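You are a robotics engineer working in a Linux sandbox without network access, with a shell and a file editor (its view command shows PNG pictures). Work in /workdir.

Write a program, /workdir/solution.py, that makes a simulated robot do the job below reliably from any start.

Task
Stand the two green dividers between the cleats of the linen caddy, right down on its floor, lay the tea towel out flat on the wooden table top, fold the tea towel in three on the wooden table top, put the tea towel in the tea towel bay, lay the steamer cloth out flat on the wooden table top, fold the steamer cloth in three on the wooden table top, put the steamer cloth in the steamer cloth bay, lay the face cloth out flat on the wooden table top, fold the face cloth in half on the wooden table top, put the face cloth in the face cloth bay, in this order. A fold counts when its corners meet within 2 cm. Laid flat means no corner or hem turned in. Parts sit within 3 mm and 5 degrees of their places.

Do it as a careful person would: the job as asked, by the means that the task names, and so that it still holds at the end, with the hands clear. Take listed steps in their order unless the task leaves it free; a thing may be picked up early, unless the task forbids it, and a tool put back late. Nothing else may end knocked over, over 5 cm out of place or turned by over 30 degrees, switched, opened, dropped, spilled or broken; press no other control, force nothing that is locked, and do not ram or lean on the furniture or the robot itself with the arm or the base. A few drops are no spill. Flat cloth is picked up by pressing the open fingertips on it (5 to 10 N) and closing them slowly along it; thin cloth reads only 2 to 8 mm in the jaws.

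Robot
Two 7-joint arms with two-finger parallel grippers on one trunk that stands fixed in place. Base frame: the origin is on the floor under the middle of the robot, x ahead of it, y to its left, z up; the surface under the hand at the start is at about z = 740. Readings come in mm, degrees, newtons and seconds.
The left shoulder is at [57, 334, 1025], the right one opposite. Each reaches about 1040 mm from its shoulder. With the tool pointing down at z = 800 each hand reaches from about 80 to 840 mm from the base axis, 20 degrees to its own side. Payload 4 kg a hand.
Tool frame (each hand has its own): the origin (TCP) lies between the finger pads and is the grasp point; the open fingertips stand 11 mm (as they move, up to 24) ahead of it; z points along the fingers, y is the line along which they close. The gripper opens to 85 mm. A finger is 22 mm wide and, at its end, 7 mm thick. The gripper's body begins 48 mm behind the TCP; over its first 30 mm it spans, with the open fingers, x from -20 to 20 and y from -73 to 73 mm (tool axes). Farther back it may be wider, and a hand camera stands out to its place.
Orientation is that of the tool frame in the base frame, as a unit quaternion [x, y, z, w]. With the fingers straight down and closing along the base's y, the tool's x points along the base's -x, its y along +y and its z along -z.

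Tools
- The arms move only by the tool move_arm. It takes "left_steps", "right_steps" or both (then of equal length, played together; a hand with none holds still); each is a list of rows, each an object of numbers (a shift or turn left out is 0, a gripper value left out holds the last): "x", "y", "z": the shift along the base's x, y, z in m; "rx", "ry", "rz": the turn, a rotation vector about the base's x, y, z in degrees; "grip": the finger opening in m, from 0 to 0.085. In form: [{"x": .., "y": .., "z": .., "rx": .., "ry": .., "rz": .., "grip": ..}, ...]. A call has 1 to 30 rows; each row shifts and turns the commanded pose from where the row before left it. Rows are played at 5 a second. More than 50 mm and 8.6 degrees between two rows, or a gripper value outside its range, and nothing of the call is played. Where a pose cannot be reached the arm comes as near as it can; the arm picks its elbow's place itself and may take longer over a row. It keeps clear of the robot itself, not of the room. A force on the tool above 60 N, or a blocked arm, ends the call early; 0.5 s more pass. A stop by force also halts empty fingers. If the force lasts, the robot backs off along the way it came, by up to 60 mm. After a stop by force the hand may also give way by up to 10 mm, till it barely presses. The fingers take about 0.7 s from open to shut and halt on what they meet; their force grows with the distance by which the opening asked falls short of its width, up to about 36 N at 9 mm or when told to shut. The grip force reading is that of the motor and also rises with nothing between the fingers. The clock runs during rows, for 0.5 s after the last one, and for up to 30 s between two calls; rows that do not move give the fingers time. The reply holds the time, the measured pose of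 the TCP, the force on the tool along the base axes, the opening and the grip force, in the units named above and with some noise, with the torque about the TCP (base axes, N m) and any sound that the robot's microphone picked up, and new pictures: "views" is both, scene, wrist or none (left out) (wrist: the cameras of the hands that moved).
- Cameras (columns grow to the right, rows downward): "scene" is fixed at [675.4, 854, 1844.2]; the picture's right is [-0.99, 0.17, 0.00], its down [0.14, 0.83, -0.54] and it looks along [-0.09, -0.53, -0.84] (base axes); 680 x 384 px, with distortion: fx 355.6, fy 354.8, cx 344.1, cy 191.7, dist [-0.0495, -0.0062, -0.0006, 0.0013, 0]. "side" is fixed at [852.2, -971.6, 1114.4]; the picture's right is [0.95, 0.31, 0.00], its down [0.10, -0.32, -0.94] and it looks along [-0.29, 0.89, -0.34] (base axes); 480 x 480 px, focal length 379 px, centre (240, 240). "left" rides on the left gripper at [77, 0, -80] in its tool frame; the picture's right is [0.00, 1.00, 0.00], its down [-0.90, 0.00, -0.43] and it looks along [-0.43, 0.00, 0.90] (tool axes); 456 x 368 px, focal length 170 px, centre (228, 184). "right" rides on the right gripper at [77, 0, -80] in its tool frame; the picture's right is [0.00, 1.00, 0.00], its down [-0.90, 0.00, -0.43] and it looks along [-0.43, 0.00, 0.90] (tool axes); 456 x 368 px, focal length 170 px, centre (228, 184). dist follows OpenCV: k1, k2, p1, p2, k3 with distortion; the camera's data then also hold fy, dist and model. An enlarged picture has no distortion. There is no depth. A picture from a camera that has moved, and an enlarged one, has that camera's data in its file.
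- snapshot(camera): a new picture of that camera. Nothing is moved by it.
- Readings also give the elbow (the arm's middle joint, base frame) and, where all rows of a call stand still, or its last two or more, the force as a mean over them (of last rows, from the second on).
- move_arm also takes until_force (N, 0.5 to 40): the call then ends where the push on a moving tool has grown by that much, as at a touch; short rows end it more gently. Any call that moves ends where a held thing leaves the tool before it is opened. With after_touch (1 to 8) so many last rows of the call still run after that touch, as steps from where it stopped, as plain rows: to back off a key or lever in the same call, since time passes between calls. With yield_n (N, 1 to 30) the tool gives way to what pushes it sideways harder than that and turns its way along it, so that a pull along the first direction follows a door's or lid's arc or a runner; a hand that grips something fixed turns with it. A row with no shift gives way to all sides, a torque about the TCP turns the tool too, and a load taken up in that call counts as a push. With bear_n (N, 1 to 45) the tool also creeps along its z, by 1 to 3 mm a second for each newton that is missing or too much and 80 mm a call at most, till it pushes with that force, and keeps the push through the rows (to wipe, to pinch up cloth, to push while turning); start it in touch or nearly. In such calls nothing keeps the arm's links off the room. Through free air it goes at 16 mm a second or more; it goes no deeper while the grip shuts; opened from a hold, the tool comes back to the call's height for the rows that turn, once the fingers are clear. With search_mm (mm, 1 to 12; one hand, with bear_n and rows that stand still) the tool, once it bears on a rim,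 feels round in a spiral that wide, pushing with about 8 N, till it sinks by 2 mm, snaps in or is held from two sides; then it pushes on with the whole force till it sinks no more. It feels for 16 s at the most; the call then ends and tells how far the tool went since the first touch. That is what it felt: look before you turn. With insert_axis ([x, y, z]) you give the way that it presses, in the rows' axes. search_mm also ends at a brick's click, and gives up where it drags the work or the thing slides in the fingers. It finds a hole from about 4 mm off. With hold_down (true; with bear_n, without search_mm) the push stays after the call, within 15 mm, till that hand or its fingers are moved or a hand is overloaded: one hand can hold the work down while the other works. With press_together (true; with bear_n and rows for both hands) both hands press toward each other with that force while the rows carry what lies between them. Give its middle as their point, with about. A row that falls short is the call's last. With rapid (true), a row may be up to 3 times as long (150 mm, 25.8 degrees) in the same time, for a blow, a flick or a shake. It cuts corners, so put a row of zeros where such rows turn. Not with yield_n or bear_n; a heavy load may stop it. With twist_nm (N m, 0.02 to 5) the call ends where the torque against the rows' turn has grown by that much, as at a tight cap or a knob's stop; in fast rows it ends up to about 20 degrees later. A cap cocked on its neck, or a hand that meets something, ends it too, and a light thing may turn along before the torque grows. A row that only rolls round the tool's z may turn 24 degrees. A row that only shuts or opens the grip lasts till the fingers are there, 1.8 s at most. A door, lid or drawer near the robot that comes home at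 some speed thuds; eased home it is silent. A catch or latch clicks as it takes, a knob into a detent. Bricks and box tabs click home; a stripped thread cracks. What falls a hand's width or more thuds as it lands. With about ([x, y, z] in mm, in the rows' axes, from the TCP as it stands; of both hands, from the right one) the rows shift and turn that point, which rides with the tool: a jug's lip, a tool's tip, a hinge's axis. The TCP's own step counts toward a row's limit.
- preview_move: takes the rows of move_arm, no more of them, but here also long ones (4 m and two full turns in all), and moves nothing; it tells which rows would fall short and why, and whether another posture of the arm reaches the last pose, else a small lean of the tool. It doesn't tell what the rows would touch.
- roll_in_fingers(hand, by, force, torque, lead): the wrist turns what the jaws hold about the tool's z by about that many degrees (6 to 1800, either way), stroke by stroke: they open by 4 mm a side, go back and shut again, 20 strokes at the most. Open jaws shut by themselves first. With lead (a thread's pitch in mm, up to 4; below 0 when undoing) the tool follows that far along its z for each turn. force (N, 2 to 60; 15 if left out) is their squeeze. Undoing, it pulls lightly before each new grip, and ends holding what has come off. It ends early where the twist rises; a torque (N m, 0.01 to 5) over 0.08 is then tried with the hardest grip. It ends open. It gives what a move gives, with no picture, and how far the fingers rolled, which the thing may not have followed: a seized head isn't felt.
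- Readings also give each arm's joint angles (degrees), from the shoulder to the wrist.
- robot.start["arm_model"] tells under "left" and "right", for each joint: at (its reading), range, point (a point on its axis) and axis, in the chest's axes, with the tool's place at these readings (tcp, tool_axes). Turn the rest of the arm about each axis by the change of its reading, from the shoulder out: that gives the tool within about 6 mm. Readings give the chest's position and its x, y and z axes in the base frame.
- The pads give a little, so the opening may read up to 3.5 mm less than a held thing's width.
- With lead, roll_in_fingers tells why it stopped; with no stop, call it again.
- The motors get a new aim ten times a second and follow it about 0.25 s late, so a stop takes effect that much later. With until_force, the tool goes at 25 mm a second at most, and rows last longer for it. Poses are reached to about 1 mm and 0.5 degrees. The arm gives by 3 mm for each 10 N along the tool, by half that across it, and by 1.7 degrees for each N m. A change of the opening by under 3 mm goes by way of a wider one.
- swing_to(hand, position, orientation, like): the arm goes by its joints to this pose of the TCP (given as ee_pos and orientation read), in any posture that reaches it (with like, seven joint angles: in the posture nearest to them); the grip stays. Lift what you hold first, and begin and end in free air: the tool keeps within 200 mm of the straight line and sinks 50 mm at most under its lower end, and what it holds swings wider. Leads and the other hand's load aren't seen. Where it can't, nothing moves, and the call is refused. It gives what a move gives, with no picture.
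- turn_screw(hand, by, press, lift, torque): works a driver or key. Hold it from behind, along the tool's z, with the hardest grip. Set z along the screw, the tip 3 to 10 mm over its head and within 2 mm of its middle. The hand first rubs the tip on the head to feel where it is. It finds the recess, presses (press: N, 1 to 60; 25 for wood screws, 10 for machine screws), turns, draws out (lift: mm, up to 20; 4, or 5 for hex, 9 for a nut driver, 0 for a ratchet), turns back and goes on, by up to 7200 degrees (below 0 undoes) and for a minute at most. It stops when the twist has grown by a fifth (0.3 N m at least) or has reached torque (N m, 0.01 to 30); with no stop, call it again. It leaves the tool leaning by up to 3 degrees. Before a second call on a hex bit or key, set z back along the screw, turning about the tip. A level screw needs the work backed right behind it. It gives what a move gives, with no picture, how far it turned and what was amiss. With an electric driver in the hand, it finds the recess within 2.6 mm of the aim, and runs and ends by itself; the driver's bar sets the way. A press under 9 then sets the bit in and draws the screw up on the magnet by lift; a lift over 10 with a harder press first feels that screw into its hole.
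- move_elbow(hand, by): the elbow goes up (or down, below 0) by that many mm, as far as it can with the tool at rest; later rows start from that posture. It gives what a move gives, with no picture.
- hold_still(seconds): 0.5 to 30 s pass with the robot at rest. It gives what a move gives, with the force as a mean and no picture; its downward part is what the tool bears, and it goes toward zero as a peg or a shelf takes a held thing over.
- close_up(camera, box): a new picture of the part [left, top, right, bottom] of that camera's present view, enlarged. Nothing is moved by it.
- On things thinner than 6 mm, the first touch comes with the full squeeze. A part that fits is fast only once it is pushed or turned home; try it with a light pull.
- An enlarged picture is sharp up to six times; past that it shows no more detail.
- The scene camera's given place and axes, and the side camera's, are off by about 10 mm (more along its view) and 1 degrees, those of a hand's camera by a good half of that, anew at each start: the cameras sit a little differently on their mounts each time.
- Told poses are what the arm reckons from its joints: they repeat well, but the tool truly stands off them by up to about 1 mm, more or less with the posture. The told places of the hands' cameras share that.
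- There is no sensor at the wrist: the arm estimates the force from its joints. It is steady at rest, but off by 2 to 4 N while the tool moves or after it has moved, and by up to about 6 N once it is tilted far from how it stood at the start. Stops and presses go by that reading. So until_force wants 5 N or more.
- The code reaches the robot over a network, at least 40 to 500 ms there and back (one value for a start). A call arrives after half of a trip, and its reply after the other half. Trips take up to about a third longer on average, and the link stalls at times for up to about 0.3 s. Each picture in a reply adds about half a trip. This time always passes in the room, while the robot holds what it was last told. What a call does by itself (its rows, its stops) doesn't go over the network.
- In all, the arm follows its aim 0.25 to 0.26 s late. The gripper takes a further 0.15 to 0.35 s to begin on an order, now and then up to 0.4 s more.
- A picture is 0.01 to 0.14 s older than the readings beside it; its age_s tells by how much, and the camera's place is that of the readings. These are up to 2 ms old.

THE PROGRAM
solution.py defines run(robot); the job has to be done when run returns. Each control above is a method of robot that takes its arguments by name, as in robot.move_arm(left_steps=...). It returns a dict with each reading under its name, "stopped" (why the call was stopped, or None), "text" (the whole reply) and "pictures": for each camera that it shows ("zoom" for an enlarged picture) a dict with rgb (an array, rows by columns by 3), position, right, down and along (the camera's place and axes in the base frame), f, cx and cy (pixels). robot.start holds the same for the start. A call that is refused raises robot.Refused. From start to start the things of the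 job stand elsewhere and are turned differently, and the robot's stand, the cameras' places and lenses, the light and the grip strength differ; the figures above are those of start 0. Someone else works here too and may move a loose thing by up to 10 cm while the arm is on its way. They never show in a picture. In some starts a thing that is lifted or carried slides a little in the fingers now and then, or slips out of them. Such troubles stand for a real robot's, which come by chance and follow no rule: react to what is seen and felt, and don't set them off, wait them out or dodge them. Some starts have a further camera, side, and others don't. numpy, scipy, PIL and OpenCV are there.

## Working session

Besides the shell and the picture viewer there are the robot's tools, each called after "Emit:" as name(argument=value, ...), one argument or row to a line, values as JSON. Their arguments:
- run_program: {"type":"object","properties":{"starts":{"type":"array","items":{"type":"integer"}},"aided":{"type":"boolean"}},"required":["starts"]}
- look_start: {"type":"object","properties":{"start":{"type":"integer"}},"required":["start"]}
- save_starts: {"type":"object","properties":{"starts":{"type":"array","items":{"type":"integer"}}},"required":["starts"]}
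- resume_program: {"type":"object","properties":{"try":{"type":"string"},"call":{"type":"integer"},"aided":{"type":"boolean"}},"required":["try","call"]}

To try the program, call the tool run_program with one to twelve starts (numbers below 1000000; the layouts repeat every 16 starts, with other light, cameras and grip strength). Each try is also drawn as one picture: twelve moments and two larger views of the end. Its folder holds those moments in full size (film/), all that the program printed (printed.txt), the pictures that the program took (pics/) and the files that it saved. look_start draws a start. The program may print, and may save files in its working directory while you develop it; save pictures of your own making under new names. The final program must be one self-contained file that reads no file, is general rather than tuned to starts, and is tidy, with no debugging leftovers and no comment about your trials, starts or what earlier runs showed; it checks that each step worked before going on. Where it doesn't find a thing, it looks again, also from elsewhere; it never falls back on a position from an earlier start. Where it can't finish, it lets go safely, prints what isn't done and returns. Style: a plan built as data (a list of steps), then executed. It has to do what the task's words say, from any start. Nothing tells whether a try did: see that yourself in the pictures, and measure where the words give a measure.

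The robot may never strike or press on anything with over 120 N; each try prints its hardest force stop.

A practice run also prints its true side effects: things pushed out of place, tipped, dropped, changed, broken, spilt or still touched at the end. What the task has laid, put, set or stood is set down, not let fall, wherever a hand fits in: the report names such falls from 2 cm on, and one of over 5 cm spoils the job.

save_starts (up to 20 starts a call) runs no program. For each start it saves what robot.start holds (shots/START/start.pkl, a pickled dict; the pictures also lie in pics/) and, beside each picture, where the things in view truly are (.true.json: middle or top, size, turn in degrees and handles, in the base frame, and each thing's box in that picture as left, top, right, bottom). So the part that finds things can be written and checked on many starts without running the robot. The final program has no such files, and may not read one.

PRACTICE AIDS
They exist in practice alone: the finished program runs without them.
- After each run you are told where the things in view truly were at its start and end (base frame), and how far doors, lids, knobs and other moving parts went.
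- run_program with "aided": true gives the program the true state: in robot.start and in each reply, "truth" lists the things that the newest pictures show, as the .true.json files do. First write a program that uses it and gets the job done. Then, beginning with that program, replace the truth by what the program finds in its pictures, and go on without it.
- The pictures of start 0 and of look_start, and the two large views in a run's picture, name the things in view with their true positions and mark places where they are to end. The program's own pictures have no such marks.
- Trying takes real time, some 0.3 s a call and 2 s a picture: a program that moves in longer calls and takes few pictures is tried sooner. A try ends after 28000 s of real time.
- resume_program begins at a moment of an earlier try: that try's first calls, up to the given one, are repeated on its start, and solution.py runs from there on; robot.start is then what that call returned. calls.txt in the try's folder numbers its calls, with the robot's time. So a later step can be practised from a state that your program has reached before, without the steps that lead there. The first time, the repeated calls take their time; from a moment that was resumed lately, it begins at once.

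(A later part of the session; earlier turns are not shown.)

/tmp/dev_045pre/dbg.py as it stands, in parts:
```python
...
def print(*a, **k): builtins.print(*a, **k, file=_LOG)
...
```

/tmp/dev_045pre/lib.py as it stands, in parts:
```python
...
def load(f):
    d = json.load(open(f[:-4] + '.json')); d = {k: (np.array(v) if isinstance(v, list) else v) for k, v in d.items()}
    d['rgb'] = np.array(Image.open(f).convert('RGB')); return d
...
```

```bash
cd /workdir; cat dev/p0_head.py dev/p1_arms.py dev/p6_grip.py
```

```text
"""Fit the dividers into the linen caddy, then flatten, fold and stow three cloths."""
import itertools
import math
from collections import Counter, namedtuple
from functools import cached_property

import cv2
import numpy as np
from scipy.ndimage import gaussian_filter1d, minimum_filter1d
from scipy.optimize import least_squares
from scipy.spatial.transform import Rotation

HANDS = ("left", "right")
UP = np.array([0.0, 0.0, 1.0])


class Trouble(Exception):
    """A step did not work out as planned."""


class Undone(Trouble):
    """A cloth is no longer flat or folded, so its steps start over."""


def unit(v):
    v = np.asarray(v, float)
    return v / max(np.linalg.norm(v), 1e-9)


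def length(v):
    return float(np.linalg.norm(v))


def across(v):
    """The plane vector v turned a quarter to the left."""
    return np.array([-v[1], v[0]])


def at(xy, z):
    return np.array([xy[0], xy[1], z], float)


def heading(v):
    return math.degrees(math.atan2(v[1], v[0]))


def bearing(degrees):
    return np.array([math.cos(math.radians(degrees)), math.sin(math.radians(degrees))])


def turned(v, degrees):
    cos, sin = bearing(degrees)
    return cos * v + sin * across(v)


def wrap(degrees, period=360.0):
    return (degrees + period / 2) % period - period / 2


# ---------------------------------------------------------------- arms

Pose = namedtuple("Pose", "pos rot grip", defaults=(None, None, None))

WRIST_TO_TCP = 309.5
UPPER_ARM, FOREARM, ARM_RADIUS = 421.0, 314.5, 60.0
TIP = 24.0
HAND_BALLS = np.array([(0, 20, -2, 20), (0, -20, -2, 20), (0, 34, -55, 32), (0, -34, -55, 32), (0, 0, -120, 50), (82, 0, -85, 30),
                       (60, 0, -185, 36), (-55, 0, -125, 30), (0, 0, -200, 50), (0, 0, -255, 50)], float)
BODY_RADII = np.r_[HAND_BALLS[:, 3], np.full(9, ARM_RADIUS)]


def tool(yaw=0.0, pitch=0.0, roll=0.0):
    """Fingers down, camera on the side that yaw points to; pitch swings the fingertips to that side, roll to the left."""
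    return Rotation.from_euler("ZYX", [yaw, -pitch, 180.0 + roll], degrees=True)


def yaw_of(pose):
    return heading(pose.rot.apply([0, -1, 0])) - 90


def slant(rot):
    """How far the fingers point off straight down, in radians."""
    return math.acos(min(-rot.apply(UP)[2], 1))


def tips_of(pose):
    return pose.pos + TIP * pose.rot.apply(UP)


def raised(pose, height, grip=None):
    return Pose(pose.pos + height * UP, pose.rot, grip)


def pivoted(pose, point, axis, degrees):
    """The pose turned about an axis through a point."""
    turn = Rotation.from_rotvec(degrees * np.asarray(axis), degrees=True)
    return Pose(point + turn.apply(pose.pos - point), turn * pose.rot, pose.grip)


def shifted(pose, shift):
    return pose._replace(pos=pose.pos + shift)


def between(start, end, share):
    turn = (end.rot * start.rot.inv()).as_rotvec()
    return Pose(start.pos + share * (end.pos - start.pos), Rotation.from_rotvec(share * turn) * start.rot)


def balls(pose):
    """Centres of the balls that enclose a hand."""
    return pose.pos + pose.rot.apply(HAND_BALLS[:, :3])


def room(one, other):
    """The least room between two arms, given as the centres of their balls at the same moments."""
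    return float((np.linalg.norm(one[:, :, None] - other[:, None], axis=-1) - BODY_RADII[:, None] - BODY_RADII).min())


class Arms:
    """Moves both arms through absolute poses and knows what they can reach."""

    def __init__(self, robot):
        self.robot = robot
        self.state = dict(robot.start)
        self.model = robot.start["arm_model"]
        self.chest = np.array(robot.start["chest position"], float)
        self.shoulder = {h: self.chest + self.model[h]["point"][1] for h in HANDS}
        self.aim = {h: self.measured(h) for h in HANDS}
        self.grip = {h: self.opening(h) for h in HANDS}

    def measured(self, hand):
        return Pose(np.array(self.state[hand + "_ee_pos"], float), Rotation.from_quat(self.state[hand + "_orientation"]))

    def opening(self, hand):
        return self.state[hand + "_opening"]

    def holds(self, hand):
        return self.grip[hand] == 0 and self.opening(hand) > 0.5

    def force(self, hand):
        return np.array(self.state[hand + "_force"], float)

    def azimuth(self, hand, place):
        return heading(place[:2] - self.shoulder[hand][:2])

    def limb(self, hand, pose):
        """The places of the elbow, held up, and of the wrist."""
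        span = pose.pos - WRIST_TO_TCP * pose.rot.apply(UP) - self.shoulder[hand]
        along = (UPPER_ARM ** 2 - FOREARM ** 2 + span @ span) / (2 * length(span))
        upward = unit(UP - unit(span)[2] * unit(span))
        elbow = along * unit(span) + math.sqrt(max(UPPER_ARM ** 2 - along ** 2, 0)) * upward
        return self.shoulder[hand] + elbow, self.shoulder[hand] + span

    def slack(self, hand, pose):
        """Room left before the pose is out of reach with the elbow up, in mm or degrees; below 0 if it is."""
        (camera_side, _, fingers), (elbow, wrist) = pose.rot.as_matrix().T, self.limb(hand, pose)
        reach = length(wrist - self.shoulder[hand])
        sideways = at(across(bearing(self.azimuth(hand, wrist))), 0)
        wrist_bend = math.degrees(math.acos(np.clip(unit(wrist - elbow) @ fingers, -1, 1)))
        twist = math.degrees(math.atan2(camera_side @ sideways, camera_side @ np.cross(fingers, sideways)))
        return min(715 - reach, reach - 265, 108 - wrist_bend, 155 - abs(twist))

    def body(self, hand, pose):
        """Centres of the balls that enclose a hand and its arm."""
        elbow, wrist = self.limb(hand, pose)
        return np.r_[balls(pose), np.linspace(wrist, elbow, 6), np.linspace(elbow, self.shoulder[hand], 7)[1:4]]

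    def sweep(self, hand, poses):
        """The balls of an arm at three moments of each leg of a path."""
        return np.array([self.body(hand, between(*leg, share)) for leg in itertools.pairwise(poses) for share in (1 / 3, 2 / 3, 1)])

    def gap(self, poses):
        """The room between the two arms with their hands in these poses."""
        return room(*(self.body(hand, pose)[None] for hand, pose in poses.items()))

    def path_gap(self, paths):
        """The least room between the arms while both hands run through their poses in step."""
        return room(*(self.sweep(hand, poses) for hand, poses in paths.items()))

    def forward(self, hand, joints):
        """Tool pose and Jacobian for joint angles in degrees."""
        model = self.model[hand]
        rot, shift, axes, points = np.eye(3), np.zeros(3), [], []
        for axis, point, turn in zip(np.array(model["axis"]), np.array(model["point"]), np.radians(joints - model["at"])):
            axes.append(rot @ axis)
            points.append(rot @ point + shift)
            step = Rotation.from_rotvec(unit(axis) * turn).as_matrix()
            rot, shift = rot @ step, shift + rot @ (point - step @ point)
        tcp = rot @ model["tcp"] + shift
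        jacobian = np.vstack([np.cross(axes, tcp - points).T / 300, np.transpose(axes)])
        return Pose(tcp + self.chest, Rotation.from_matrix(rot @ np.transpose(model["tool_axes"]))), jacobian

    def posture(self, hand, pose):
        """Joint angles that reach the pose with the elbow straight up."""
        joints = np.array([-heading(pose.pos - self.shoulder[hand]), 25, 0, 85, 0, 60, 0], float)
        if self.model[hand]["axis"][0][2] > 0:
            joints[0] *= -1
        free = [0, 1, 3, 4, 5, 6]
        for _ in range(60):
            now, jacobian = self.forward(hand, joints)
            error = np.r_[(pose.pos - now.pos) / 300, (pose.rot * now.rot.inv()).as_rotvec()]
            if length(error) < 1e-3:
                break
            j = jacobian[:, free]
            joints[free] += np.clip(np.degrees(j.T @ np.linalg.solve(j @ j.T + 0.003 * np.eye(6), error)), -15, 15)
        return wrap(joints)

    def swing(self, hand, pose):
        """Go to the pose by the joints, ending with the elbow up."""
        self.state.update(self.robot.swing_to(hand=hand, position=pose.pos.tolist(), orientation=pose.rot.as_quat().tolist(),
                                              like=self.posture(hand, pose).tolist()))
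        self.aim[hand] = self.measured(hand)

    def rows(self, paths, speed, rapid):
        """Rows that take the hands through their waypoints in step; leaves aim at the ends."""
        shift_limit, turn_limit = (149.0, 25.0) if rapid else (49.5, 8.4)
        rows = {h: [] for h in paths}
        for leg in itertools.zip_longest(*paths.values(), fillvalue=Pose()):
            changes = {}
            for hand, goal in zip(paths, leg):
                start = self.aim[hand]
                end = Pose(start.pos if goal.pos is None else goal.pos, start.rot if goal.rot is None else goal.rot)
                changes[hand] = (end.pos - start.pos, (end.rot * start.rot.inv()).as_rotvec(degrees=True), goal.grip)
                self.aim[hand] = end
            count = max(1, *(math.ceil(max(length(shift) / min(speed / 5, shift_limit), length(turn) / turn_limit) - 1e-6)
                             for shift, turn, _ in changes.values()))
            for hand, (shift, turn, grip) in changes.items():
                row = dict(zip(("x", "y", "z", "rx", "ry", "rz"), (np.r_[shift / 1000, turn] / count).tolist()))
                if grip is not None:
                    row["grip"], self.grip[hand] = grip / 1000, grip
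                rows[hand] += [row] * count
        return rows

    def move(self, paths, speed=250.0, **options):
        """Follow a pose or a list of poses with each hand named; tells whether they all arrived."""
        paths = {h: [p] if isinstance(p, Pose) else list(p) for h, p in paths.items()}
        rapid = speed > 250
        if rapid:
            options["rapid"] = True
        rows = self.rows(paths, speed, rapid)
        for first in range(0, max(map(len, rows.values())), 30):
            reply = self.robot.move_arm(**{h + "_steps": r[first:first + 30] for h, r in rows.items()}, **options)
            self.state.update(reply)
            if reply["stopped"] or "out of reach" in reply["text"]:
                break
        astray = any(length(self.measured(hand).pos - self.aim[hand].pos) > 20 for hand in paths) and "bear_n" not in options
        self.aim.update({hand: self.measured(hand) for hand in paths})
        return not (reply["stopped"] or "out of reach" in reply["text"] or astray)

    def go(self, paths, speed=250.0):
        """A move that has to arrive."""
        if not self.move(paths, speed):
            raise Trouble("the arm did not get there: %s" % (self.state["stopped"] or "out of reach"))

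    def settle(self, hand, pose):
        """Close in on a pose as exactly as the arm allows."""
        for _ in range(3):
            self.go({hand: [pose, Pose()]}, 100)
            if length(self.aim[hand].pos - pose.pos) < 0.7:
                break


# ---------------------------------------------------------------- holding cloth

Hold = namedtuple("Hold", "xy inward floor", defaults=(0.0,))
Bite = namedtuple("Bite", "opening tilt swivel crosswise force", defaults=(False, 9.0))
Station = namedtuple("Station", "xy z turn span", defaults=(0.0, None))
SPLAYS = (0.0, 7.0, 14.0, 22.0)


class Touch(namedtuple("Touch", "pose drift")):
    """Shut fingertips on the table; the hand moves by drift for each millimetre that they open."""

    def opened(self, opening):
        """The pose in which the lower fingertip touches the table at this opening; the fingers swing on links."""
        slope = abs(self.pose.rot.apply([0, 1, 0])[2])
        reach = math.sqrt(57 ** 2 - (opening / 2 - 6) ** 2) - 56.7
        return Pose(self.pose.pos + at(self.drift * opening, (opening / 2 + 7) * slope + reach), self.pose.rot, float(opening))


class Finger:
    """One hand's part in a grip. The outer fingertip comes down on the hold and gathers the cloth toward the inner one."""

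    def __init__(self, bench, hand, hold, yaw, bite, middle, splay):
        self.bench, self.hand, self.hold, self.yaw, self.bite = bench, hand, hold, yaw, bite
        way = bearing(yaw if bite.crosswise else yaw + 90)
        self.inward = way * np.sign(way @ hold.inward)
        self.place = hold.xy + bite.opening * self.inward
        self.offset = self.place - middle
        self.pitch = -math.copysign(splay, bearing(yaw) @ self.offset)
        touches = (Touch(pivoted(pose, tips_of(pose), at(across(self.inward), 0), -bite.tilt), -0.5 * self.inward)
                   for pose in bench.stances(hand, at(self.place, bench.z + hold.floor), yaw, level=True, pitch=self.pitch))
        self.touch = next((touch for touch in touches if bench.arms.slack(hand, touch.opened(bite.opening)) > 0), None)
        self.poses = []

    def fits(self, shape):
        """Whether both fingertips come down on the table, clear of the caddy and of other cloths."""
        if self.touch is None or self.hold.floor > 0:
            return self.touch is not None
        places = self.place + (np.outer((-0.5, 0, 0.5), bearing(self.yaw + 90)) + self.touch.drift) * (self.bite.opening + 4)
        other = (shape.plan.sample(np.isin(shape.plan.classes, (BLUE, PINK, GREY)), places[None])[0] > 0.5) & (shape.depth(places) < -5)
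        return not other.any() and all(self.bench.on_table(xy, 24) for xy in places)

    def carrying(self, station):
        offset = self.offset if station.span is None else unit(self.offset) * station.span / 2
        place = (self.hand, at(station.xy + turned(offset, station.turn), self.bench.z + station.z), self.yaw + station.turn)
        return station.z < 10 and self.bench.stance(*place, level=True, pitch=self.pitch) or self.bench.stance(*place, pitch=self.pitch)

    def strain(self, route):
        """Plan the poses for a route and give a cost for leaning and twisting the hand; None if the wrist cannot follow."""
        wide = self.touch.opened(self.bite.opening)
        self.poses = [raised(wide, 60), wide, self.touch.opened(0), *map(self.carrying, route)]
        if any(pose is None for pose in self.poses):
            return None
        turns = [0, 0, 0] + [station.turn for station in route]
        twist = max(abs(self.yaw + turn - self.bench.arms.azimuth(self.hand, pose.pos)) for turn, pose in zip(turns, self.poses))
        first, last = (math.degrees(slant(pose.rot)) for pose in (wide, self.poses[-1]))
        return None if twist > 150 else 1.5 * first + 0.6 * last + 300 * abs(self.poses[-1].rot.apply([0, 1, 0])[2]) + 0.1 * twist

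    @cached_property
    def sweep(self):
        return self.bench.arms.sweep(self.hand, self.poses)


def finger_options(bench, shape, hand, hold, bite, middle, route, splay):
    """The ways in which a hand can take a hold and follow a route, as (cost, finger)."""
    options, azimuth = [], bench.arms.azimuth(hand, hold.xy)
    swivels = {share * bite.swivel for share in (0, 0.5, -0.5, 1, -1)}
    for swivel, side in itertools.product(swivels, (0, 180) if bite.crosswise else (90, -90)):
        yaw = azimuth + wrap(heading(hold.inward) + swivel + side - azimuth)
        if abs(yaw + route[-1].turn - bench.arms.azimuth(hand, route[-1].xy)) < 170:
            finger = Finger(bench, hand, hold, yaw, bite, middle, splay)
            if finger.fits(shape) and (strain := finger.strain(route)) is not None:
                options.append((strain + 0.8 * abs(swivel), finger))
    return options


def middle_of(holds, bite):
    """The point between the hands once they have shut on these holds."""
    return np.mean([hold.xy + bite.opening * hold.inward for hold in holds], 0)


def choose_grip(bench, shape, holds, bite, routes=None):
    """The easiest way to take these holds and follow one of the (cost, stations) routes; two hands lean apart if they must."""
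    middle = middle_of(holds, bite)
    routes = routes or [(0, [Station(middle, 50)])]
    resting = {hand: bench.arms.body(hand, bench.rest(hand))[None] for hand in HANDS}
    for splay in SPLAYS[:1] if len(holds) == 1 else SPLAYS:
        grips = []
        for (route_cost, route), hands in itertools.product(routes, itertools.permutations(HANDS, len(holds))):
            leftward = (holds[0].xy - holds[-1].xy) * (1 if hands[0] == "left" else -1)
            if all(turned(unit(leftward), turn)[1] > -0.4 for turn in [0] + [station.turn for station in route]):
                options = [finger_options(bench, shape, hand, hold, bite, middle, route, splay) for hand, hold in zip(hands, holds)]
                grips += [Grip(bench, fingers, route, route_cost + sum(costs)) for costs, fingers in (zip(*c) for c in itertools.product(*options))]
        for grip in sorted(grips, key=lambda grip: grip.cost):
            if room(*(grip.fingers[hand].sweep if hand in grip.fingers else resting[hand] for hand in HANDS)) > 8:
                return grip
        if not grips:
            break
    return None


class Grip:
    """One or two hands that pinch a cloth and take it along a route."""

    def __init__(self, bench, fingers, route, cost):
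        self.bench, self.arms, self.route, self.cost = bench, bench.arms, route, cost
        self.fingers = {finger.hand: finger for finger in fingers}
        self.touches = {finger.hand: finger.touch for finger in fingers}
        self.bite = fingers[0].bite

    def hover(self, opening):
        goals = {hand: self.bench.within_reach(hand, raised(touch.opened(opening), 60, opening)) for hand, touch in self.touches.items()}
        self.bench.travel({hand: self.bench.rest(hand) for hand in HANDS} | goals)

    def stroke(self, openings, height, force, drag=(0.0, 0.0)):
        """Press the fingertips on the cloth, slide them through these openings, then drag the cloth by so much."""
        arms = self.arms
        arms.move({hand: raised(touch.opened(openings[0]), height) for hand, touch in self.touches.items()}, 120)
        for _ in range(4):
            arms.move({hand: [Pose()] * 5 for hand in self.touches}, bear_n=force)
            if min(arms.force(hand)[2] for hand in self.touches) > 0.6 * force:
                break
        paths = {hand: [Pose(arms.aim[hand].pos + touch.opened(opening).pos - touch.opened(openings[0]).pos + (k / 50, 0, 0), None, opening)
                        for k, opening in enumerate(openings[1:], 1)] for hand, touch in self.touches.items()}
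        arms.move({hand: path + [shifted(path[-1], at(drag, 0))] for hand, path in paths.items()}, 50, bear_n=force)

    def take(self, cloth, shape, rise, least=0.0):
        """Pinch the cloth, unless it has been moved; lets go again if a hand comes up empty or holds less than the least."""
        self.hover(self.bite.opening)
        if length(shape.centre - self.bench.doubted) > 4 and any(has_moved(self.bench, cloth, shape, hand, rise) for hand in self.fingers):
            self.bench.doubted = shape.centre
            raise Trouble("the %s has been moved" % cloth.name)
        self.stroke([*np.arange(self.bite.opening, 3.9, -5.0), 0.0, 0.0], 2 + 1.5 * cloth.thickness, self.bite.force)
        for _ in range(2):
            slack = [hand for hand in self.fingers if self.arms.holds(hand) and self.arms.state[hand + "_finger_force"] < 20]
            if slack:
                self.arms.move({hand: [Pose(grip=max(self.arms.opening(hand) + 1.5, 3.5)), Pose(grip=0.0)] for hand in slack})
        self.arms.move({hand: raised(self.arms.aim[hand], 12) for hand in self.fingers}, 60)
        missed = [finger.hold.xy for hand, finger in self.fingers.items() if not self.arms.holds(hand) or self.arms.opening(hand) < least]
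        self.bench.misses = self.bench.misses + missed if missed else []
        if missed:
            self.unpinch(cloth)
            raise Trouble("the fingers missed the %s" % cloth.name)

    def span(self):
        return length(np.subtract(*(tips_of(self.arms.measured(hand)) for hand in self.fingers)))

    def paths(self, stations):
        paths = {hand: [f.carrying(station) for station in stations] for hand, f in self.fingers.items()}
        return None if any(pose is None for path in paths.values() for pose in path) else paths

    def carry(self, stations, speed):
        """Go through the stations; if that fails or a hand loses its hold, put the cloth down on the table."""
        paths = self.paths(stations)
        if not (paths and self.arms.move(paths, speed) and all(map(self.arms.holds, self.fingers))):
            self.put_down()
            raise Undone("the cloth could not be carried: %s" % (self.arms.state["stopped"] or "it slipped or was out of reach"))

    def stretch(self, station, most):
        """Draw the hands apart till the cloth is taut between them; gives the span that leaves it so."""
        paths = self.paths([station._replace(span=most)])
        if paths and most > self.span() and not self.arms.move(paths, 16, until_force=6):
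            return self.span() - 5
        return self.span()

    def put_down(self):
        """Lower whatever is held to the middle of the table, the hands staying as they are to each other."""
        tips = np.mean([tips_of(self.arms.aim[hand]) for hand in self.fingers], 0)
        goal = work_area(self.bench).centre - (60, 0)
        for height in (max(tips[2], self.bench.z + 150), self.bench.z + 12):
            paths = {}
            for hand in self.fingers:
                now = self.arms.aim[hand]
                others = np.mean([tips_of(self.arms.aim[h]) for h in self.fingers], 0)
                place = at(goal + (tips_of(now) - others)[:2], height)
                paths[hand] = self.bench.stance(hand, place, yaw_of(now)) or Pose(place - TIP * now.rot.apply(UP), now.rot)
            self.arms.move(paths, 200)
        self.let_go()

    def unpinch(self, cloth, turn=0.0, drag=(0.0, 0.0), share=1.0):
        """Undo the pinch where the hands are now, turned by so much: the fingers open on the table and draw the crease flat."""
        for hand, finger in self.fingers.items():
            now = self.arms.aim[hand]
            self.touches[hand] = Touch(raised(now, self.bench.z + finger.hold.floor - tips_of(now)[2]), -0.5 * turned(finger.inward, turn))
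        self.stroke(np.arange(0, share * (self.bite.opening + 12) + 1, 6.0), 2 + cloth.thickness, 6, drag)
        self.arms.move({hand: self.bench.within_reach(hand, raised(self.arms.aim[hand], 70)) for hand in self.fingers})

    def let_go(self, way=(0.0, 0.0)):
        """Open the fingers, easing the pinched edge over along this way, and lift the hands clear."""
        now = {hand: self.arms.aim[hand] for hand in self.fingers}
        self.arms.move({hand: [Pose(grip=22.0), shifted(pose, at(way, 1)), shifted(pose, at(way, 70))] for hand, pose in now.items()}, 120)

    def smooth_down(self, way):
        """Open the fingers a little, ease the pinched edge over along this way, press it flat and lift the hands clear."""
        now = {hand: self.arms.aim[hand] for hand in self.fingers}
        self.arms.move({hand: [Pose(grip=2 * self.arms.opening(hand) + 8), Pose(), Pose(), shifted(pose, at(way, 3))] for hand, pose in now.items()}, 60)
        self.arms.move({hand: [Pose()] * 8 for hand in now}, bear_n=6)
        self.arms.move({hand: shifted(pose, at(way, 70)) for hand, pose in now.items()}, 120)


def work_area(bench):
    """The stretch of table beside the caddy that both hands reach."""
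    near, right = max(bench.low[0] + 36, 335.0), bench.caddy.corners()[:, 1].max() + 60
    return Box(np.array([near + 210, right + 135]), 0.0, (420.0, 270.0))
```

```bash
cd /workdir; cat dev/lab.py dev/p8_plan.py dev/r2.py dev/dbg.py dev/rs.py
```

```text
import random
T_END = 900
_rng = random.Random(K)
_C = [TEA_TOWEL, STEAMER_CLOTH, TEA_TOWEL, FACE_CLOTH, STEAMER_CLOTH, TEA_TOWEL][K % 6]
if K % 12 == 5: _C = FACE_CLOTH
CLOTHS = (_C,) + tuple(c for c in CLOTHS if c is not _C)
LAB = []; CNT = dict(n=0)
def corners_now(b, cloth):
    return np.array(b.robot.truth[cloth.name][0]['own_corners'])
def shots(b, hands):
    return [cv2.resize(b.robot.close_up(camera=h, box=[158, 170, 298, 283])['pictures']['zoom']['rgb'], (210, 170), interpolation=cv2.INTER_AREA) for h in hands]
_fold = fold
def fold(bench, cloth):
    globals()['CREASE_SHIFT'] = _rng.choice([1.5, 5.5]); CNT['n'] = 0
    _fold(bench, cloth)
VAR = dict(A=(48, 8, 8), B=(35, 9, 7), D=(48, 8, 8), E=(64, 6, 8), H=(46, 4, 8))
def still_good(c, cloth):
    s = sorted(length((c[k] - c[k - 1])[:2]) for k in range(4))
    return s[2] > 232 and all(-32 < d - cloth.length / 3 < 22 for d in s[:2])
def stow(b, cloth):
    arms = b.arms; shape = find_cloth(b, cloth); c0 = corners_now(b, cloth)
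    if not still_good(c0, cloth) or CNT['n'] >= 5: raise Undone('lab: refold')
    name = _rng.choice(list(VAR)); opening, tilt, out = VAR[name]; rel = _rng.choice([1, 2])
    e = np.argmax((shape.frame + np.roll(shape.frame, -1, 0)) @ b.folds[cloth].leading); a, c = np.roll(shape.frame, -e, 0)[:2]; along = unit(c - a); way = -across(along)
    def grip_for(opening, tilt, out):
        holds = [Hold(corner + side * 25 * along + out * way, -way) for corner, side in ((a, 1), (c, -1))]; bite = Bite(float(opening), tilt, 0, force=7.)
        middle = middle_of(holds, bite); hang = shape.sides.min() - (opening - out - 8)
        route = [Station(middle - way * hang * 0.15, 0.6 * hang + 5), Station(middle - way * 0.45 * hang, hang + 70)] + descent(middle + way * np.clip((520 - shape.centre[0]) * way[0], -20, 20), way, hang, 0.0, 4.0, 20.0)
        return choose_grip(b, shape, holds, bite, [(0, route)])
    grip = grip_for(opening, tilt, out)
    if not grip: raise Undone('lab: no grip')
    b.doubted = shape.centre; hands = sorted(grip.fingers); row = dict(K=K, look=len(DATA) - 1, cloth=cloth.name, var=name, rel=rel, n=CNT['n'], shift=CREASE_SHIFT, c0=c0, way=way, frame=shape.frame, o=[], pics=[]); CNT['n'] += 1
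    read = lambda: row['o'].append([arms.opening(h) for h in hands])
    if name == 'D':
        pre = grip_for(30, 9, 6)
        pre.hover(30.); pre.stroke([30, 25, 20, 15, 10, 7], 5, 7.)
        arms.move({h: raised(t.opened(48), 14, 48.) for h, t in grip.touches.items()}, 80)
    else: grip.hover(grip.bite.opening)
    grip.stroke([*np.arange(grip.bite.opening, 3.9, -5.0), 0.0, 0.0], 2 + 1.5 * cloth.thickness, 7.); read(); row['pics'] += shots(b, hands)
    row['f'] = [arms.state[h + '_finger_force'] for h in hands]
    arms.move({h: raised(arms.aim[h], 12) for h in hands}, 60); read()
    arms.move(grip.paths(grip.route[:2]), 150); arms.state.update(b.robot.hold_still(seconds=1.5)); read(); row['pics'] += shots(b, hands)
    row['c1'] = corners_now(b, cloth); row['tips'] = [tips_of(arms.measured(h)) for h in hands]
    arms.move(grip.paths(grip.route[2:]), 80); read()
    if rel == 1: grip.smooth_down(16 * way)
    else:
        now = {h: arms.aim[h] for h in hands}; far = 0.6 * (opening - out)
        arms.move({h: [Pose(grip=2 * arms.opening(h) + 8), Pose(), Pose(), shifted(p, at(0.3 * far * way, 9)), shifted(p, at(far * way, 9)), shifted(p, at(far * way, 2))] for h, p in now.items()}, 60)
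        arms.move({h: [Pose()] * 8 for h in now}, bear_n=6); arms.move({h: shifted(p, at(far * way, 70)) for h, p in now.items()}, 120)
    b.robot.snapshot(camera='left'); row['c2'] = corners_now(b, cloth)
    LAB.append(row); pickle.dump(LAB, open('lab.pkl', 'wb'))
    raise Trouble('lab: again')
PEEL = dict(P1=(-8, 70, 2.5, 7), P2=(13, 50, 0, 4.5), P3=(22, 36, 0, 9), P4=None, P5=(-8, 54, 2.5, 7), P6=(45, 50, 0, 6))
def triangle(b, cloth):
    shape = find_cloth(b, cloth); best = None
    for k in (0, 1):
        tips = [min(shape.tips, key=lambda t: length(t.xy - shape.frame[j])) for j in (k, k + 2)]
        holds, bite = corner_holds(b, cloth, tips); side = across(unit(holds[1].xy - holds[0].xy))
        for s in (1, -1):
            g = choose_grip(b, shape, holds, bite, hang_routes(middle_of(holds, bite), s * side, [(0, work_area(b).point((-120, 20)), -AHEAD, 165)]))
            if g and (best is None or g.cost < best.cost): best = g
    if not best: raise Undone('lab: no diagonal')
    best.take(cloth, shape, 15); best.carry(best.route[:4], 250); lay_down(b, cloth, best, best.route[4:], 165); CNT['n'] = 0
def peel(b, cloth):
    arms = b.arms; shape = find_cloth(b, cloth); c0 = corners_now(b, cloth)
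    k = int(length((c0[0] - c0[2])[:2]) > length((c0[1] - c0[3])[:2])); pair = c0[[k, k + 2]]; ends = c0[[1 - k, 3 - k]]
    if length((pair[0] - pair[1])[:2]) > 65 or length((ends[0] - ends[1])[:2]) < 290 or CNT['n'] >= 9: raise Undone('lab: new triangle')
    way = unit((pair.mean(0) - ends.mean(0))[:2]); tip = max(shape.tips, key=lambda t: t.xy @ way); tip = tip._replace(inward=-way)
    name = _rng.choice(list(PEEL)); b.doubted = shape.centre
    row = dict(K=K, look=len(DATA) - 1, cloth=cloth.name, var=name, n=CNT['n'], c0=c0, k=k, tip=tip.xy, way=way, o=[], pics=[]); CNT['n'] += 1
    depth, opening, tilt, force = PEEL[name] or (-20, 4, 0, 9)
    grip = choose_grip(b, shape, [Hold(tip.xy - depth * way, -way)], Bite(float(opening), tilt, 12, force=force))
    if not grip: raise Undone('lab: no grip')
    (hand, touch), = grip.touches.items()
    if name == 'P4':
        grip.hover(0.); p = raised(touch.opened(0), 7); arms.move({hand: p}, 120); arms.settle(hand, p); arms.move({hand: shifted(p, at(-110 * way, 0))}, 70); row['pics'] += shots(b, [hand])
        arms.move({hand: raised(arms.aim[hand], 70)}); b.robot.snapshot(camera=hand); row['c1'] = corners_now(b, cloth)
    else:
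        grip.hover(grip.bite.opening); grip.stroke([*np.arange(grip.bite.opening, 3.9, -5.0), 0.0, 0.0], 14, force); row['o'].append(arms.opening(hand)); row['pics'] += shots(b, [hand])
        low = arms.aim[hand]; arms.move({hand: [raised(low, 12), shifted(low, at(-25 * way, 75))]}, 100); arms.state.update(b.robot.hold_still(seconds=1)); row['o'].append(arms.opening(hand))
        row['pics'] += shots(b, [hand]); row['c1'] = corners_now(b, cloth)
        arms.move({hand: raised(low, 8)}, 100)
        if depth < 0: grip.smooth_down(40 * way)
        else: grip.unpinch(cloth)
    LAB.append(row); pickle.dump(LAB, open('lab.pkl', 'wb'))
    raise Trouble('lab: again')
if _C is FACE_CLOTH:
    triangle.__name__ = 'fold'; peel.__name__ = 'stow'; fold, stow = triangle, peel
PLAN = PLAN[:3] + [logged(Step(f.__name__, f, (_C,), 99)) for f in (lay_flat, fold, stow)]


# ---------------------------------------------------------------- the plan

Step = namedtuple("Step", "words action subject tries")

PLAN = [
    Step("find the table and the caddy", Bench.survey, (), 3),
    Step("stand a divider between the far cleats", seat_divider, ("far",), 8),
    Step("stand a divider between the near cleats", seat_divider, ("near",), 8),
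    Step("lay the tea towel out flat", lay_flat, (TEA_TOWEL,), 40),
    Step("fold the tea towel in three", fold, (TEA_TOWEL,), 6),
    Step("put the tea towel in its bay", stow, (TEA_TOWEL,), 6),
    Step("lay the steamer cloth out flat", lay_flat, (STEAMER_CLOTH,), 40),
    Step("fold the steamer cloth in three", fold, (STEAMER_CLOTH,), 6),
    Step("put the steamer cloth in its bay", stow, (STEAMER_CLOTH,), 6),
    Step("lay the face cloth out flat", lay_flat, (FACE_CLOTH,), 40),
    Step("fold the face cloth in half", fold, (FACE_CLOTH,), 6),
    Step("put the face cloth in its bay", stow, (FACE_CLOTH,), 6),
]


def run(robot):
    bench, failures, index = Bench(robot), Counter(), 0
    while index < len(PLAN) and failures[index] < PLAN[index].tries:
        step = PLAN[index]
        try:
            step.action(bench, *step.subject)
            index += 1
        except (Trouble, robot.Refused) as trouble:
            print("%s: %s" % (step.words, trouble))
            failures[index] += 1
            bench.free_hands()
            if isinstance(trouble, Undone):
                index = [other.subject for other in PLAN].index(step.subject)
    bench.free_hands()
    for step in PLAN[index:]:
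        print("not done:", step.words)

import traceback
DATA = []; T_END = 1150; STATE = dict(step='', variant=None)
def truth_line(robot, name):
    if name not in robot.truth: return ''
    t = robot.truth[name][0]; c = np.array(t['own_corners'])
    return '%s open %.2f top %d sides %s' % (c.astype(int).tolist(), t['lies_open'], t['top_z'], [round(length(c[k] - c[k - 1])) for k in range(4)])
def record(bench, cloth, s, hand):
    DATA.append(dict(name=cloth.name, pic=s.plan.view.picture, mount=bench.mount[hand], truth=bench.robot.truth.get(cloth.name, [None])[0], low=s.plan.low, high=s.plan.low + np.array(s.mask.shape) * 0.8, z=s.plan.z - cloth.thickness,
                     table=(bench.low, bench.high), caddy=tuple(bench.caddy), lay=bench.last_lay.get(cloth) and tuple(bench.last_lay[cloth]), n=bench.robot.n, acts=[], step=STATE['step'], variant=STATE['variant'], bay=hand == 'right'))
    STATE['variant'] = None
    pickle.dump(DATA, open('looks.pkl', 'wb'))
    print('LOOK', len(DATA) - 1, STATE['step'], cloth.name, 'area %.2f' % (s.area / cloth.length / cloth.width), 'sides', np.round(s.sides), 'fault', round(turned_in(s)[0][0]), truth_line(bench.robot, cloth.name))
class Enough(BaseException): pass
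_find = find_cloth
def find_cloth(bench, cloth):
    if bench.robot.clock > T_END: raise Enough()
    s = _find(bench, cloth); record(bench, cloth, s, 'left'); return s
_inbay = cloth_in_bay
def cloth_in_bay(bench, cloth):
    s = _inbay(bench, cloth)
    if s: record(bench, cloth, s, 'right')
    return s
_stroke = Grip.stroke
_take = Grip.take
def take(self, *a):
    _take(self, *a); print('NOTE grip', [(self.arms.opening(h), round(self.arms.state[h + '_finger_force'])) for h in self.fingers])
Grip.take = take
def stroke(self, openings, height, force, *more):
    kind = 'take' if openings[0] > 0 else 'out' if self.bite.tilt < 0 else 'unpinch'
    print('STROKE', kind, [(h, np.round(f.hold.xy).tolist(), round(f.yaw), round(math.degrees(math.acos(min(1, -self.touches[h].pose.rot.apply(UP)[2]))))) for h, f in self.fingers.items()], 'turn', round(self.route[-1].turn), 'end', np.round(self.route[-1].xy), 'cost', round(self.cost))
    _stroke(self, openings, height, force, *more)
    if kind == 'unpinch': return
    if DATA: DATA[-1]['acts'].append(([(h, f.place, f.inward) for h, f in self.fingers.items()], self.bite.opening, [self.arms.opening(h) for h in self.fingers])); DATA[-1]['bite'] = tuple(self.bite) + (CORNER_DEPTH,); DATA[-1].setdefault('op', STATE.get('op')); pickle.dump(DATA, open('looks.pkl', 'wb'))
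    print('OPEN', STATE.get('op'), [self.arms.opening(h) for h in self.fingers], STATE.get('pinch', ''))
Grip.stroke = stroke
def tagged(name):
    f = globals()[name]
    def g(*a, **k):
        STATE['op'] = name; return f(*a, **k)
    g.__name__ = name; globals()[name] = g
for _n in 'hang_by_tip hang_by_hem stroke_out pinch_out take_out turn_over'.split(): tagged(_n)
_stretch = Grip.stretch
def stretch(self, station, most):
    a = self.span(); s = _stretch(self, station, most); print('SPAN', round(a), round(s)); return s
Grip.stretch = stretch
K = int(os.getcwd().split('start')[-1]) if 'start' in os.getcwd() else 0
def logged(step):
    def action(bench, *a):
        STATE['step'] = STATE['op'] = step.action.__name__
        try: step.action(bench, *a)
        except Trouble as e: print('TROUBLE', type(e).__name__, round(bench.robot.clock), step.words, e); STATE['trail'] = STATE.get('trail', '') + '!'; raise
        print('DONE', round(bench.robot.clock), step.words); STATE['trail'] = STATE.get('trail', '') + dict(survey='s', seat_divider='d', lay_flat='L', fold='F', stow='P')[step.action.__name__]
    return step._replace(action=action)
PLAN = [logged(s) for s in PLAN]
_run = run
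def run(robot):
    try: _run(Spy(robot))
    except Enough: pass
    except Exception as e:
        print(traceback.format_exc()); say('FAIL', repr(e)[:200])
    say(STATE.get('trail'))

# ---- development helpers
import time, pickle, json
import os, builtins
_LOG = open('log.txt', 'w', buffering=1)
def print(*a, **k): builtins.print(*a, **k, file=_LOG)
def say(*a): builtins.print(*a); print(*a)
class Spy:
    def __init__(s, robot, verbose=True):
        s._r = robot; s.start = robot.start; s.Refused = robot.Refused; s.truth = {}; s.n = 0; s.verbose = verbose; s.t0 = time.time(); s.clock = 0
        s._take(robot.start)
    def _take(s, r):
        seen = {}
        for t in r.get('truth', []) or []: seen.setdefault(t['name'], []).append(t)
        s.truth.update(seen)
        s.clock = r.get('clock', s.clock)
    def __getattr__(s, name):
        f = getattr(s._r, name)
        def call(**kw):
            s.n += 1
            r = f(**kw); s._take(r)
            if s.verbose and 'clock' in r:
                hands = [h for h in HANDS if h + '_steps' in kw or kw.get('hand') == h]
                o = {k: v for k, v in kw.items() if k in ('until_force', 'bear_n', 'rapid')}
                n = max([len(kw.get(h + '_steps', [])) for h in HANDS])
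                print('  #%d t=%.1f real=%.0f %s %d %s' % (s.n, r['clock'], time.time() - s.t0, name, n, o or ''), ' | '.join('%s %s F%s o%.1f/%.0f j%s' % (h[0].upper(), r[h + '_ee_pos'], r[h + '_force'], r[h + '_opening'], r[h + '_finger_force'], np.round(r[h + '_joint angles']).astype(int).tolist()) for h in hands))
                if r['stopped']: print('     STOP', r['stopped'][:110])
                for l in r['text'].split('\n'):
                    if 'reach' in l or 'sound' in l or 'clear' in l or 'heard' in l: print('     !', l[:200])
            return r
        return call
    def corners(s, name, show=True):
        t = s.truth[name][0]
        if show: print('  TRUTH', name, np.array(t['own_corners']).astype(int).tolist(), t['lies_open'], t['top_z'])
        return np.array(t['own_corners'])
    def zoom(s, cam, P, half):
        c = s.start['pictures'].get(cam) if 'pictures' in s.start else None
        if c is None or c.get('rgb') is None:
            if not hasattr(s, '_cams'): s._cams = {}
            if cam not in s._cams: s._cams[cam] = s.snapshot(camera=cam)['pictures'][cam]
            c = s._cams[cam]
        d = np.array(P) - c['position']; z = d @ c['along']
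        u = c['cx'] + c['f'] * (d @ c['right']) / z; v = c['cy'] + c['f'] * (d @ c['down']) / z
        H, W = c['rgb'].shape[:2]; hv = c['f'] * half / z; hu = hv * W / H
        box = [int(max(0, u - hu)), int(max(0, v - hv)), int(min(W, u + hu)), int(min(H, v + hv))]
        return s.close_up(camera=cam, box=box)
def V(*a): return np.array(a, float)

def resumed(robot, run, look):
    k = int(run.split('/')[1])
    class R:
        def __getattr__(s, n): return getattr(robot, n)
    r = R(); st = pickle.load(open('/workdir/shots/%d/start.pkl' % (k % 16), 'rb'))
    r.start = dict({a: st[a] for a in ('arm_model', 'chest position')}, **robot.start)
    spy = Spy(r); b = Bench(spy)
    D = pickle.load(open('/workdir/runs/%s_start%s/looks.pkl' % tuple(run.split('/')), 'rb')); d = D[look]
    b.mount['left'] = [e for e in D if not e['bay']][0]['mount']
    if any(e['bay'] for e in D): b.mount['right'] = [e for e in D if e['bay']][0]['mount']
    (b.low, b.high), b.caddy, b.z = d['table'], Box(*d['caddy']), d['z']
    cloth = [c for c in CLOTHS if c.name == d['name']][0]
    b.places[cloth] = (d['low'] + d['high']) / 2
    return b, cloth
def guarded(f):
    def run(robot):
        try: f(robot)
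        except Enough: pass
        except Exception as e: print(traceback.format_exc()); say('FAIL', repr(e)[:200])
    return run
```

```bash
cd /workdir; cat > dev/an11.py <<'EOF'
import pickle, glob, numpy as np, sys
def L(v): return float(np.linalg.norm(v))
rows=[]
for f in sorted(glob.glob('/workdir/runs/045_start*/lab.pkl')): rows+=pickle.load(open(f,'rb'))
thin=[r for r in rows if 'rel' in r]
def sides(c):
    s=[L((c[k]-c[k-1])[:2]) for k in range(4)]
    return s
for r in sorted(thin,key=lambda r:(r['var'],r['K'])):
    c0,c1,c2=r['c0'],r['c1'],r['c2']; w=r['way']
    s0=sides(c0); s2=sides(c2); idx=np.argsort(s0)[:2]
    print(r['K'],r['cloth'][:3],r['var'],'rel',r['rel'],'n',r['n'],'sh',r['shift'],' '.join('%.1f/%.1f'%tuple(o) for o in r['o']),'f',np.round(r['f']),'across',[round(s0[i]) for i in idx],'->',[round(s2[i]) for i in idx], 'hang z', np.round(c1[:,2]-740).astype(int).tolist(),'tip',round(r['tips'][0][2]-740),'end z',np.round(c2[:,2]-740).astype(int).tolist())
print()
for r in sorted([r for r in rows if 'rel' not in r],key=lambda r:r['var']):
    c0,c1,k=r['c0'],r['c1'],r['k']
    print(r['K'],r['var'],r['n'],r['o'],'pair dist',round(L((c0[k]-c0[k+2])[:2])),'z0',np.round(c0[[k,k+2],2]-740),'along',np.round((c0[[k,k+2],:2]-r['tip'])@r['way']),'z1',np.round(c1[[k,k+2],2]-740),'moved',np.round(np.linalg.norm((c1-c0)[[k,k+2],:2],axis=1)))
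EOF
python3 dev/an11.py
```

```text
96 tea A rel 2 n 0 sh 1.5 3.1/7.9 3.1/7.9 3.1/7.9 3.1/7.9 f [28.  6.] across [109, 112] -> [123, 120] hang z [191, 197, 70, 60] tip 169 end z [14, 7, 1, 1]
96 tea A rel 1 n 1 sh 1.5 2.9/8.9 2.9/8.4 2.9/7.9 2.9/7.9 f [28. 27.] across [120, 123] -> [118, 84] hang z [183, 178, 63, 35] tip 156 end z [17, 6, 1, 1]
96 tea A rel 2 n 1 sh 1.5 9.1/8.4 9.1/4.8 6.5/4.8 6.5/4.8 f [39.  4.] across [115, 127] -> [119, 66] hang z [180, 162, 67, 33] tip 156 end z [1, 21, 1, 1]
102 tea B rel 1 n 1 sh 1.5 6.9/2.3 6.9/2.1 6.4/2.1 6.4/2.1 f [13. 13.] across [107, 113] -> [98, 109] hang z [87, 1, 196, 197] tip 183 end z [1, 1, 6, 9]
104 tea B rel 1 n 0 sh 1.5 1.9/2.7 1.9/2.7 1.6/2.7 1.6/2.7 f [23. 22.] across [112, 113] -> [112, 117] hang z [198, 193, 64, 3] tip 182 end z [10, 20, 10, 2]
107 tea B rel 1 n 4 sh 1.5 8.4/6.1 8.0/1.9 8.0/1.9 8.0/1.9 f [13.  5.] across [136, 140] -> [150, 165] hang z [200, 185, 6, 4] tip 190 end z [1, 1, 5, 5]
96 tea D rel 2 n 0 sh 5.5 1.9/6.0 1.7/6.0 1.7/6.0 1.7/6.0 f [30. 31.] across [108, 109] -> [110, 88] hang z [183, 178, 76, 1] tip 170 end z [3, 5, 2, 1]
96 tea D rel 2 n 0 sh 5.5 3.1/2.9 2.9/2.9 2.9/2.9 2.9/2.9 f [34. 25.] across [105, 111] -> [115, 127] hang z [185, 190, 64, 60] tip 170 end z [10, 6, 1, 1]
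102 tea D rel 2 n 0 sh 5.5 5.5/6.9 1.6/2.8 1.6/2.8 1.6/2.8 f [4. 4.] across [109, 112] -> [103, 89] hang z [3, 75, 192, 172] tip 173 end z [1, 1, 11, 1]
104 tea D rel 1 n 0 sh 5.5 8.4/4.3 1.9/4.1 1.9/4.1 1.9/4.1 f [ 3. 18.] across [112, 123] -> [106, 99] hang z [170, 192, 70, 2] tip 165 end z [5, 21, 2, 4]
107 tea D rel 2 n 1 sh 1.5 3.0/4.2 3.0/3.0 3.0/3.0 3.0/3.0 f [42. 42.] across [124, 131] -> [134, 123] hang z [198, 177, 65, 51] tip 171 end z [3, 1, 6, 6]
107 tea D rel 2 n 3 sh 1.5 3.4/4.2 3.4/4.2 3.4/4.2 3.4/4.2 f [43. 29.] across [118, 141] -> [136, 140] hang z [210, 174, 59, 60] tip 171 end z [14, 1, 6, 5]
96 tea E rel 2 n 0 sh 1.5 4.3/8.9 4.3/8.4 4.3/8.4 4.3/8.4 f [39. 38.] across [111, 113] -> [115, 127] hang z [192, 172, 56, 75] tip 152 end z [26, 8, 1, 1]
97 ste E rel 2 n 0 sh 1.5 9.2/9.6 8.8/9.6 8.5/9.6 8.5/9.6 f [28. 28.] across [79, 81] -> [26, 47] hang z [69, 16, 135, 107] tip 104 end z [1, 0, 1, 1]
98 tea E rel 1 n 0 sh 5.5 4.3/4.0 4.3/4.0 4.3/4.0 4.3/4.0 f [34. 34.] across [111, 112] -> [61, 67] hang z [185, 190, 52, 68] tip 150 end z [19, 30, 1, 1]
100 ste E rel 2 n 0 sh 1.5 8.4/6.7 8.1/1.7 8.1/1.7 8.1/1.7 f [27. 12.] across [81, 81] -> [85, 70] hang z [116, 2, 75, 114] tip 110 end z [1, 0, 1, 1]
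100 ste E rel 2 n 0 sh 1.5 4.3/9.9 3.5/9.6 3.5/9.6 3.5/9.6 f [ 6. 28.] across [63, 76] -> [61, 82] hang z [1, 115, 127, 59] tip 104 end z [1, 13, 18, 1]
107 tea E rel 2 n 1 sh 1.5 8.4/6.5 8.4/3.4 8.4/3.4 8.4/3.4 f [20.  8.] across [131, 140] -> [120, 106] hang z [57, 29, 174, 160] tip 151 end z [1, 1, 107, 1]
107 tea E rel 1 n 0 sh 1.5 6.5/7.6 6.1/7.2 6.1/7.2 6.5/7.2 f [ 8. 13.] across [124, 134] -> [124, 131] hang z [171, 167, 48, 61] tip 155 end z [6, 6, 6, 7]
97 ste H rel 1 n 0 sh 1.5 4.4/6.0 2.9/3.6 2.9/3.6 2.9/3.6 f [5. 3.] across [64, 77] -> [82, 62] hang z [144, 153, 74, 79] tip 128 end z [88, 1, 3, 17]
98 tea H rel 1 n 0 sh 5.5 6.5/7.2 6.5/6.5 6.0/6.5 6.0/6.5 f [ 6. 10.] across [108, 112] -> [80, 112] hang z [81, 77, 202, 201] tip 175 end z [1, 1, 8, 11]
100 ste H rel 1 n 0 sh 1.5 9.6/8.1 7.5/3.5 7.2/3.5 7.2/3.5 f [24.  5.] across [66, 74] -> [48, 75] hang z [166, 155, 80, 76] tip 128 end z [19, 21, 1, 2]
102 tea H rel 2 n 0 sh 1.5 7.6/3.9 4.8/3.9 4.8/3.9 4.8/3.9 f [20. 32.] across [113, 116] -> [107, 113] hang z [77, 79, 202, 199] tip 175 end z [1, 1, 16, 8]
107 tea H rel 2 n 0 sh 1.5 7.6/8.0 3.0/2.7 3.0/2.7 3.0/2.7 f [6. 4.] across [110, 111] -> [140, 131] hang z [53, 53, 193, 199] tip 172 end z [1, 1, 11, 6]
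107 tea H rel 1 n 2 sh 1.5 4.2/3.0 3.4/3.0 3.4/3.0 3.4/3.0 f [43. 43.] across [123, 134] -> [118, 141] hang z [197, 174, 65, 49] tip 173 end z [15, 2, 5, 5]
```

```bash
cd /workdir; grep -l -i "stow\|packet\|bay" dev/x*.py dev/e[0-9].py dev/v*.py; for f in dev/x9.py dev/x10.py dev/x11.py dev/x12.py; do echo "== $f"; cut -c1-220 $f | head -24; done; grep -n "Cloth(" dev/p*.py
```

```text
dev/x11.py
dev/x12.py
dev/x14.py
dev/x5.py
dev/e5.py
dev/e7.py
dev/e8.py
== dev/x9.py
_hc = hem_candidates
def hem_candidates(shape, cloth, likely, on_diagonal):
    c = _hc(shape, cloth, likely, on_diagonal)
    if LAST: c = [x for x in c if min(length(shape.tips[k].xy - h) for k in x[1:] for h in LAST[-1].held) > 100]
    return c
LAST = []
@guarded
def run(robot):
    b, cloth = resumed(robot, '018/18', 5)
    s = find_cloth(b, cloth); pinch_out(b, cloth, s, turned_in(s)[0])
    for k in range(6):
        s = find_cloth(b, cloth)
        try:
            if not hang_by_hem(b, cloth, s): break
            LAST.append(b.last_lay[cloth])
        except Trouble as e: print('TROUBLE', e); b.free_hands()
    find_cloth(b, cloth)
== dev/x10.py
@guarded
def run(robot):
    class R:
        def __getattr__(s, n): return getattr(robot, n)
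    r = R(); st = pickle.load(open('/workdir/shots/0/start.pkl', 'rb'))
    r.start = dict({a: st[a] for a in ('arm_model', 'chest position')}, **robot.start)
    b = Bench(Spy(r)); b.mount['right'], b.low, b.high, c = pickle.load(open('/tmp/bench_033_start32.pkl', 'rb')); b.caddy = Box(*c); b.z = 739.6
    for slot in ('far', 'near'):
        for _ in range(3):
            try: seat_divider(b, slot); say('done', slot, b.robot.clock); break
            except Trouble as e: say(slot, e); b.free_hands()
== dev/x11.py
def stow_test(b, cloth, edge=2, ease=16, pics=True, press=6):
    robot = b.robot; shots = []
    def note(tag, grip=None):
        for h in HANDS:
            if grip and pics:
                shots.append(robot.close_up(camera=h, box=[78, 110, 378, 352])['pictures']['zoom']['rgb'])
        robot.snapshot(camera='scene')
        c = np.array(robot.truth[cloth.name][0]['own_corners']).astype(int)
        say(tag, str(c.tolist()).replace(' ', ''), grip and [(np.round(tips_of(b.arms.measured(h))).astype(int).tolist(), b.arms.opening(h)) for h in HANDS] or '')
    shape = find_cloth(b, cloth); note('before')
    crease = np.argmax((shape.frame + np.roll(shape.frame, -1, 0)) @ V(-1, 0))
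    grip = stowing_grip(b, cloth, shape, *np.roll(shape.frame, -crease - edge, 0)[:2], shape.sides.min())
    grip.take(cloth, shape, 22); note('pinched', grip)
    grip.carry(grip.route[:4], 150); note('hanging', grip)
    grip.carry(grip.route[4:6], 80); note('half', grip)
    grip.carry(grip.route[6:], 80); note('down', grip)
    way = unit(grip.route[-1].xy - grip.route[-2].xy); now = dict(b.arms.aim)
    b.arms.move({h: [Pose(grip=12.0), Pose(), Pose(), shifted(p, at(ease * way, 3))] for h, p in now.items()}, 60); note('eased', grip)
    if press: b.arms.move({h: [Pose()] * 8 for h in HANDS}, bear_n=press); note('pressed', grip)
    b.arms.move({h: shifted(p, at(ease * way, 70)) for h, p in now.items()}, 120)
    s = cloth_in_bay(b, cloth); note('end'); say(np.round(s.sides))
    if pics: cv2.imwrite('/tmp/m.png', np.vstack([np.hstack([cv2.resize(i, (300, 242)) for i in shots[k::2]]) for k in (0, 1)])[..., ::-1])
== dev/x12.py
@guarded
def run(robot):
    b, cloth = resumed(robot, '038/37', 6); b.seated = set(SLOTS)
    s = look(b, cloth, 'start')
    say(turn_over(b, cloth, s)); s = look(b, cloth, 'flip')
    globals()['make_room'] = lambda *a: None
    globals()['T_END'] = robot.start['clock'] + 190
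    lay_flat(b, cloth); fold(b, cloth); note(b, cloth, 'folded')
    try: stow(b, cloth)
    except Trouble as e: say(e)
    note(b, cloth, 'stowed')
dev/p5_shape.py:7:TEA_TOWEL = Cloth("tea towel", BLUE, 380.0, 250.0, 2.0, 3, -150.0, 165.0, 6.0)
dev/p5_shape.py:8:STEAMER_CLOTH = Cloth("steamer cloth", GREY, 250.0, 250.0, 2.0, 3, 3.5, 118.0, 10.0)
dev/p5_shape.py:9:FACE_CLOTH = Cloth("face cloth", PINK, 240.0, 240.0, 5.0, 2, 153.5, 158.0, 15.0)
```

```bash
cd /workdir; cat > dev/an12.py <<'EOF'
import pickle, glob, numpy as np, sys, cv2
rows=[]
for f in sorted(glob.glob('/workdir/runs/045_start*/lab.pkl')): rows+=pickle.load(open(f,'rb'))
sel=[r for r in rows if r['var'] in sys.argv[1]]
out=[]
for r in sorted(sel,key=lambda r:(r['var'],r['K'])):
    im=np.hstack(r['pics']).copy()
    for k,(i,j) in enumerate([(0,0),(0,1),(2,0),(2,1)]):
        cv2.putText(im,'%s %d %.1f'%(r['var'],r['K'],r['o'][i][j]),(210*k+3,14),0,0.5,(255,255,0),1)
    out.append(im)
if len(out)%2: out.append(out[0]*0)
im=np.vstack([np.hstack(out[k:k+2]) for k in range(0,len(out),2)])
cv2.imwrite('/tmp/m.png',im[...,::-1])
EOF
python3 dev/an12.py AH
```

```text
(no output)
```

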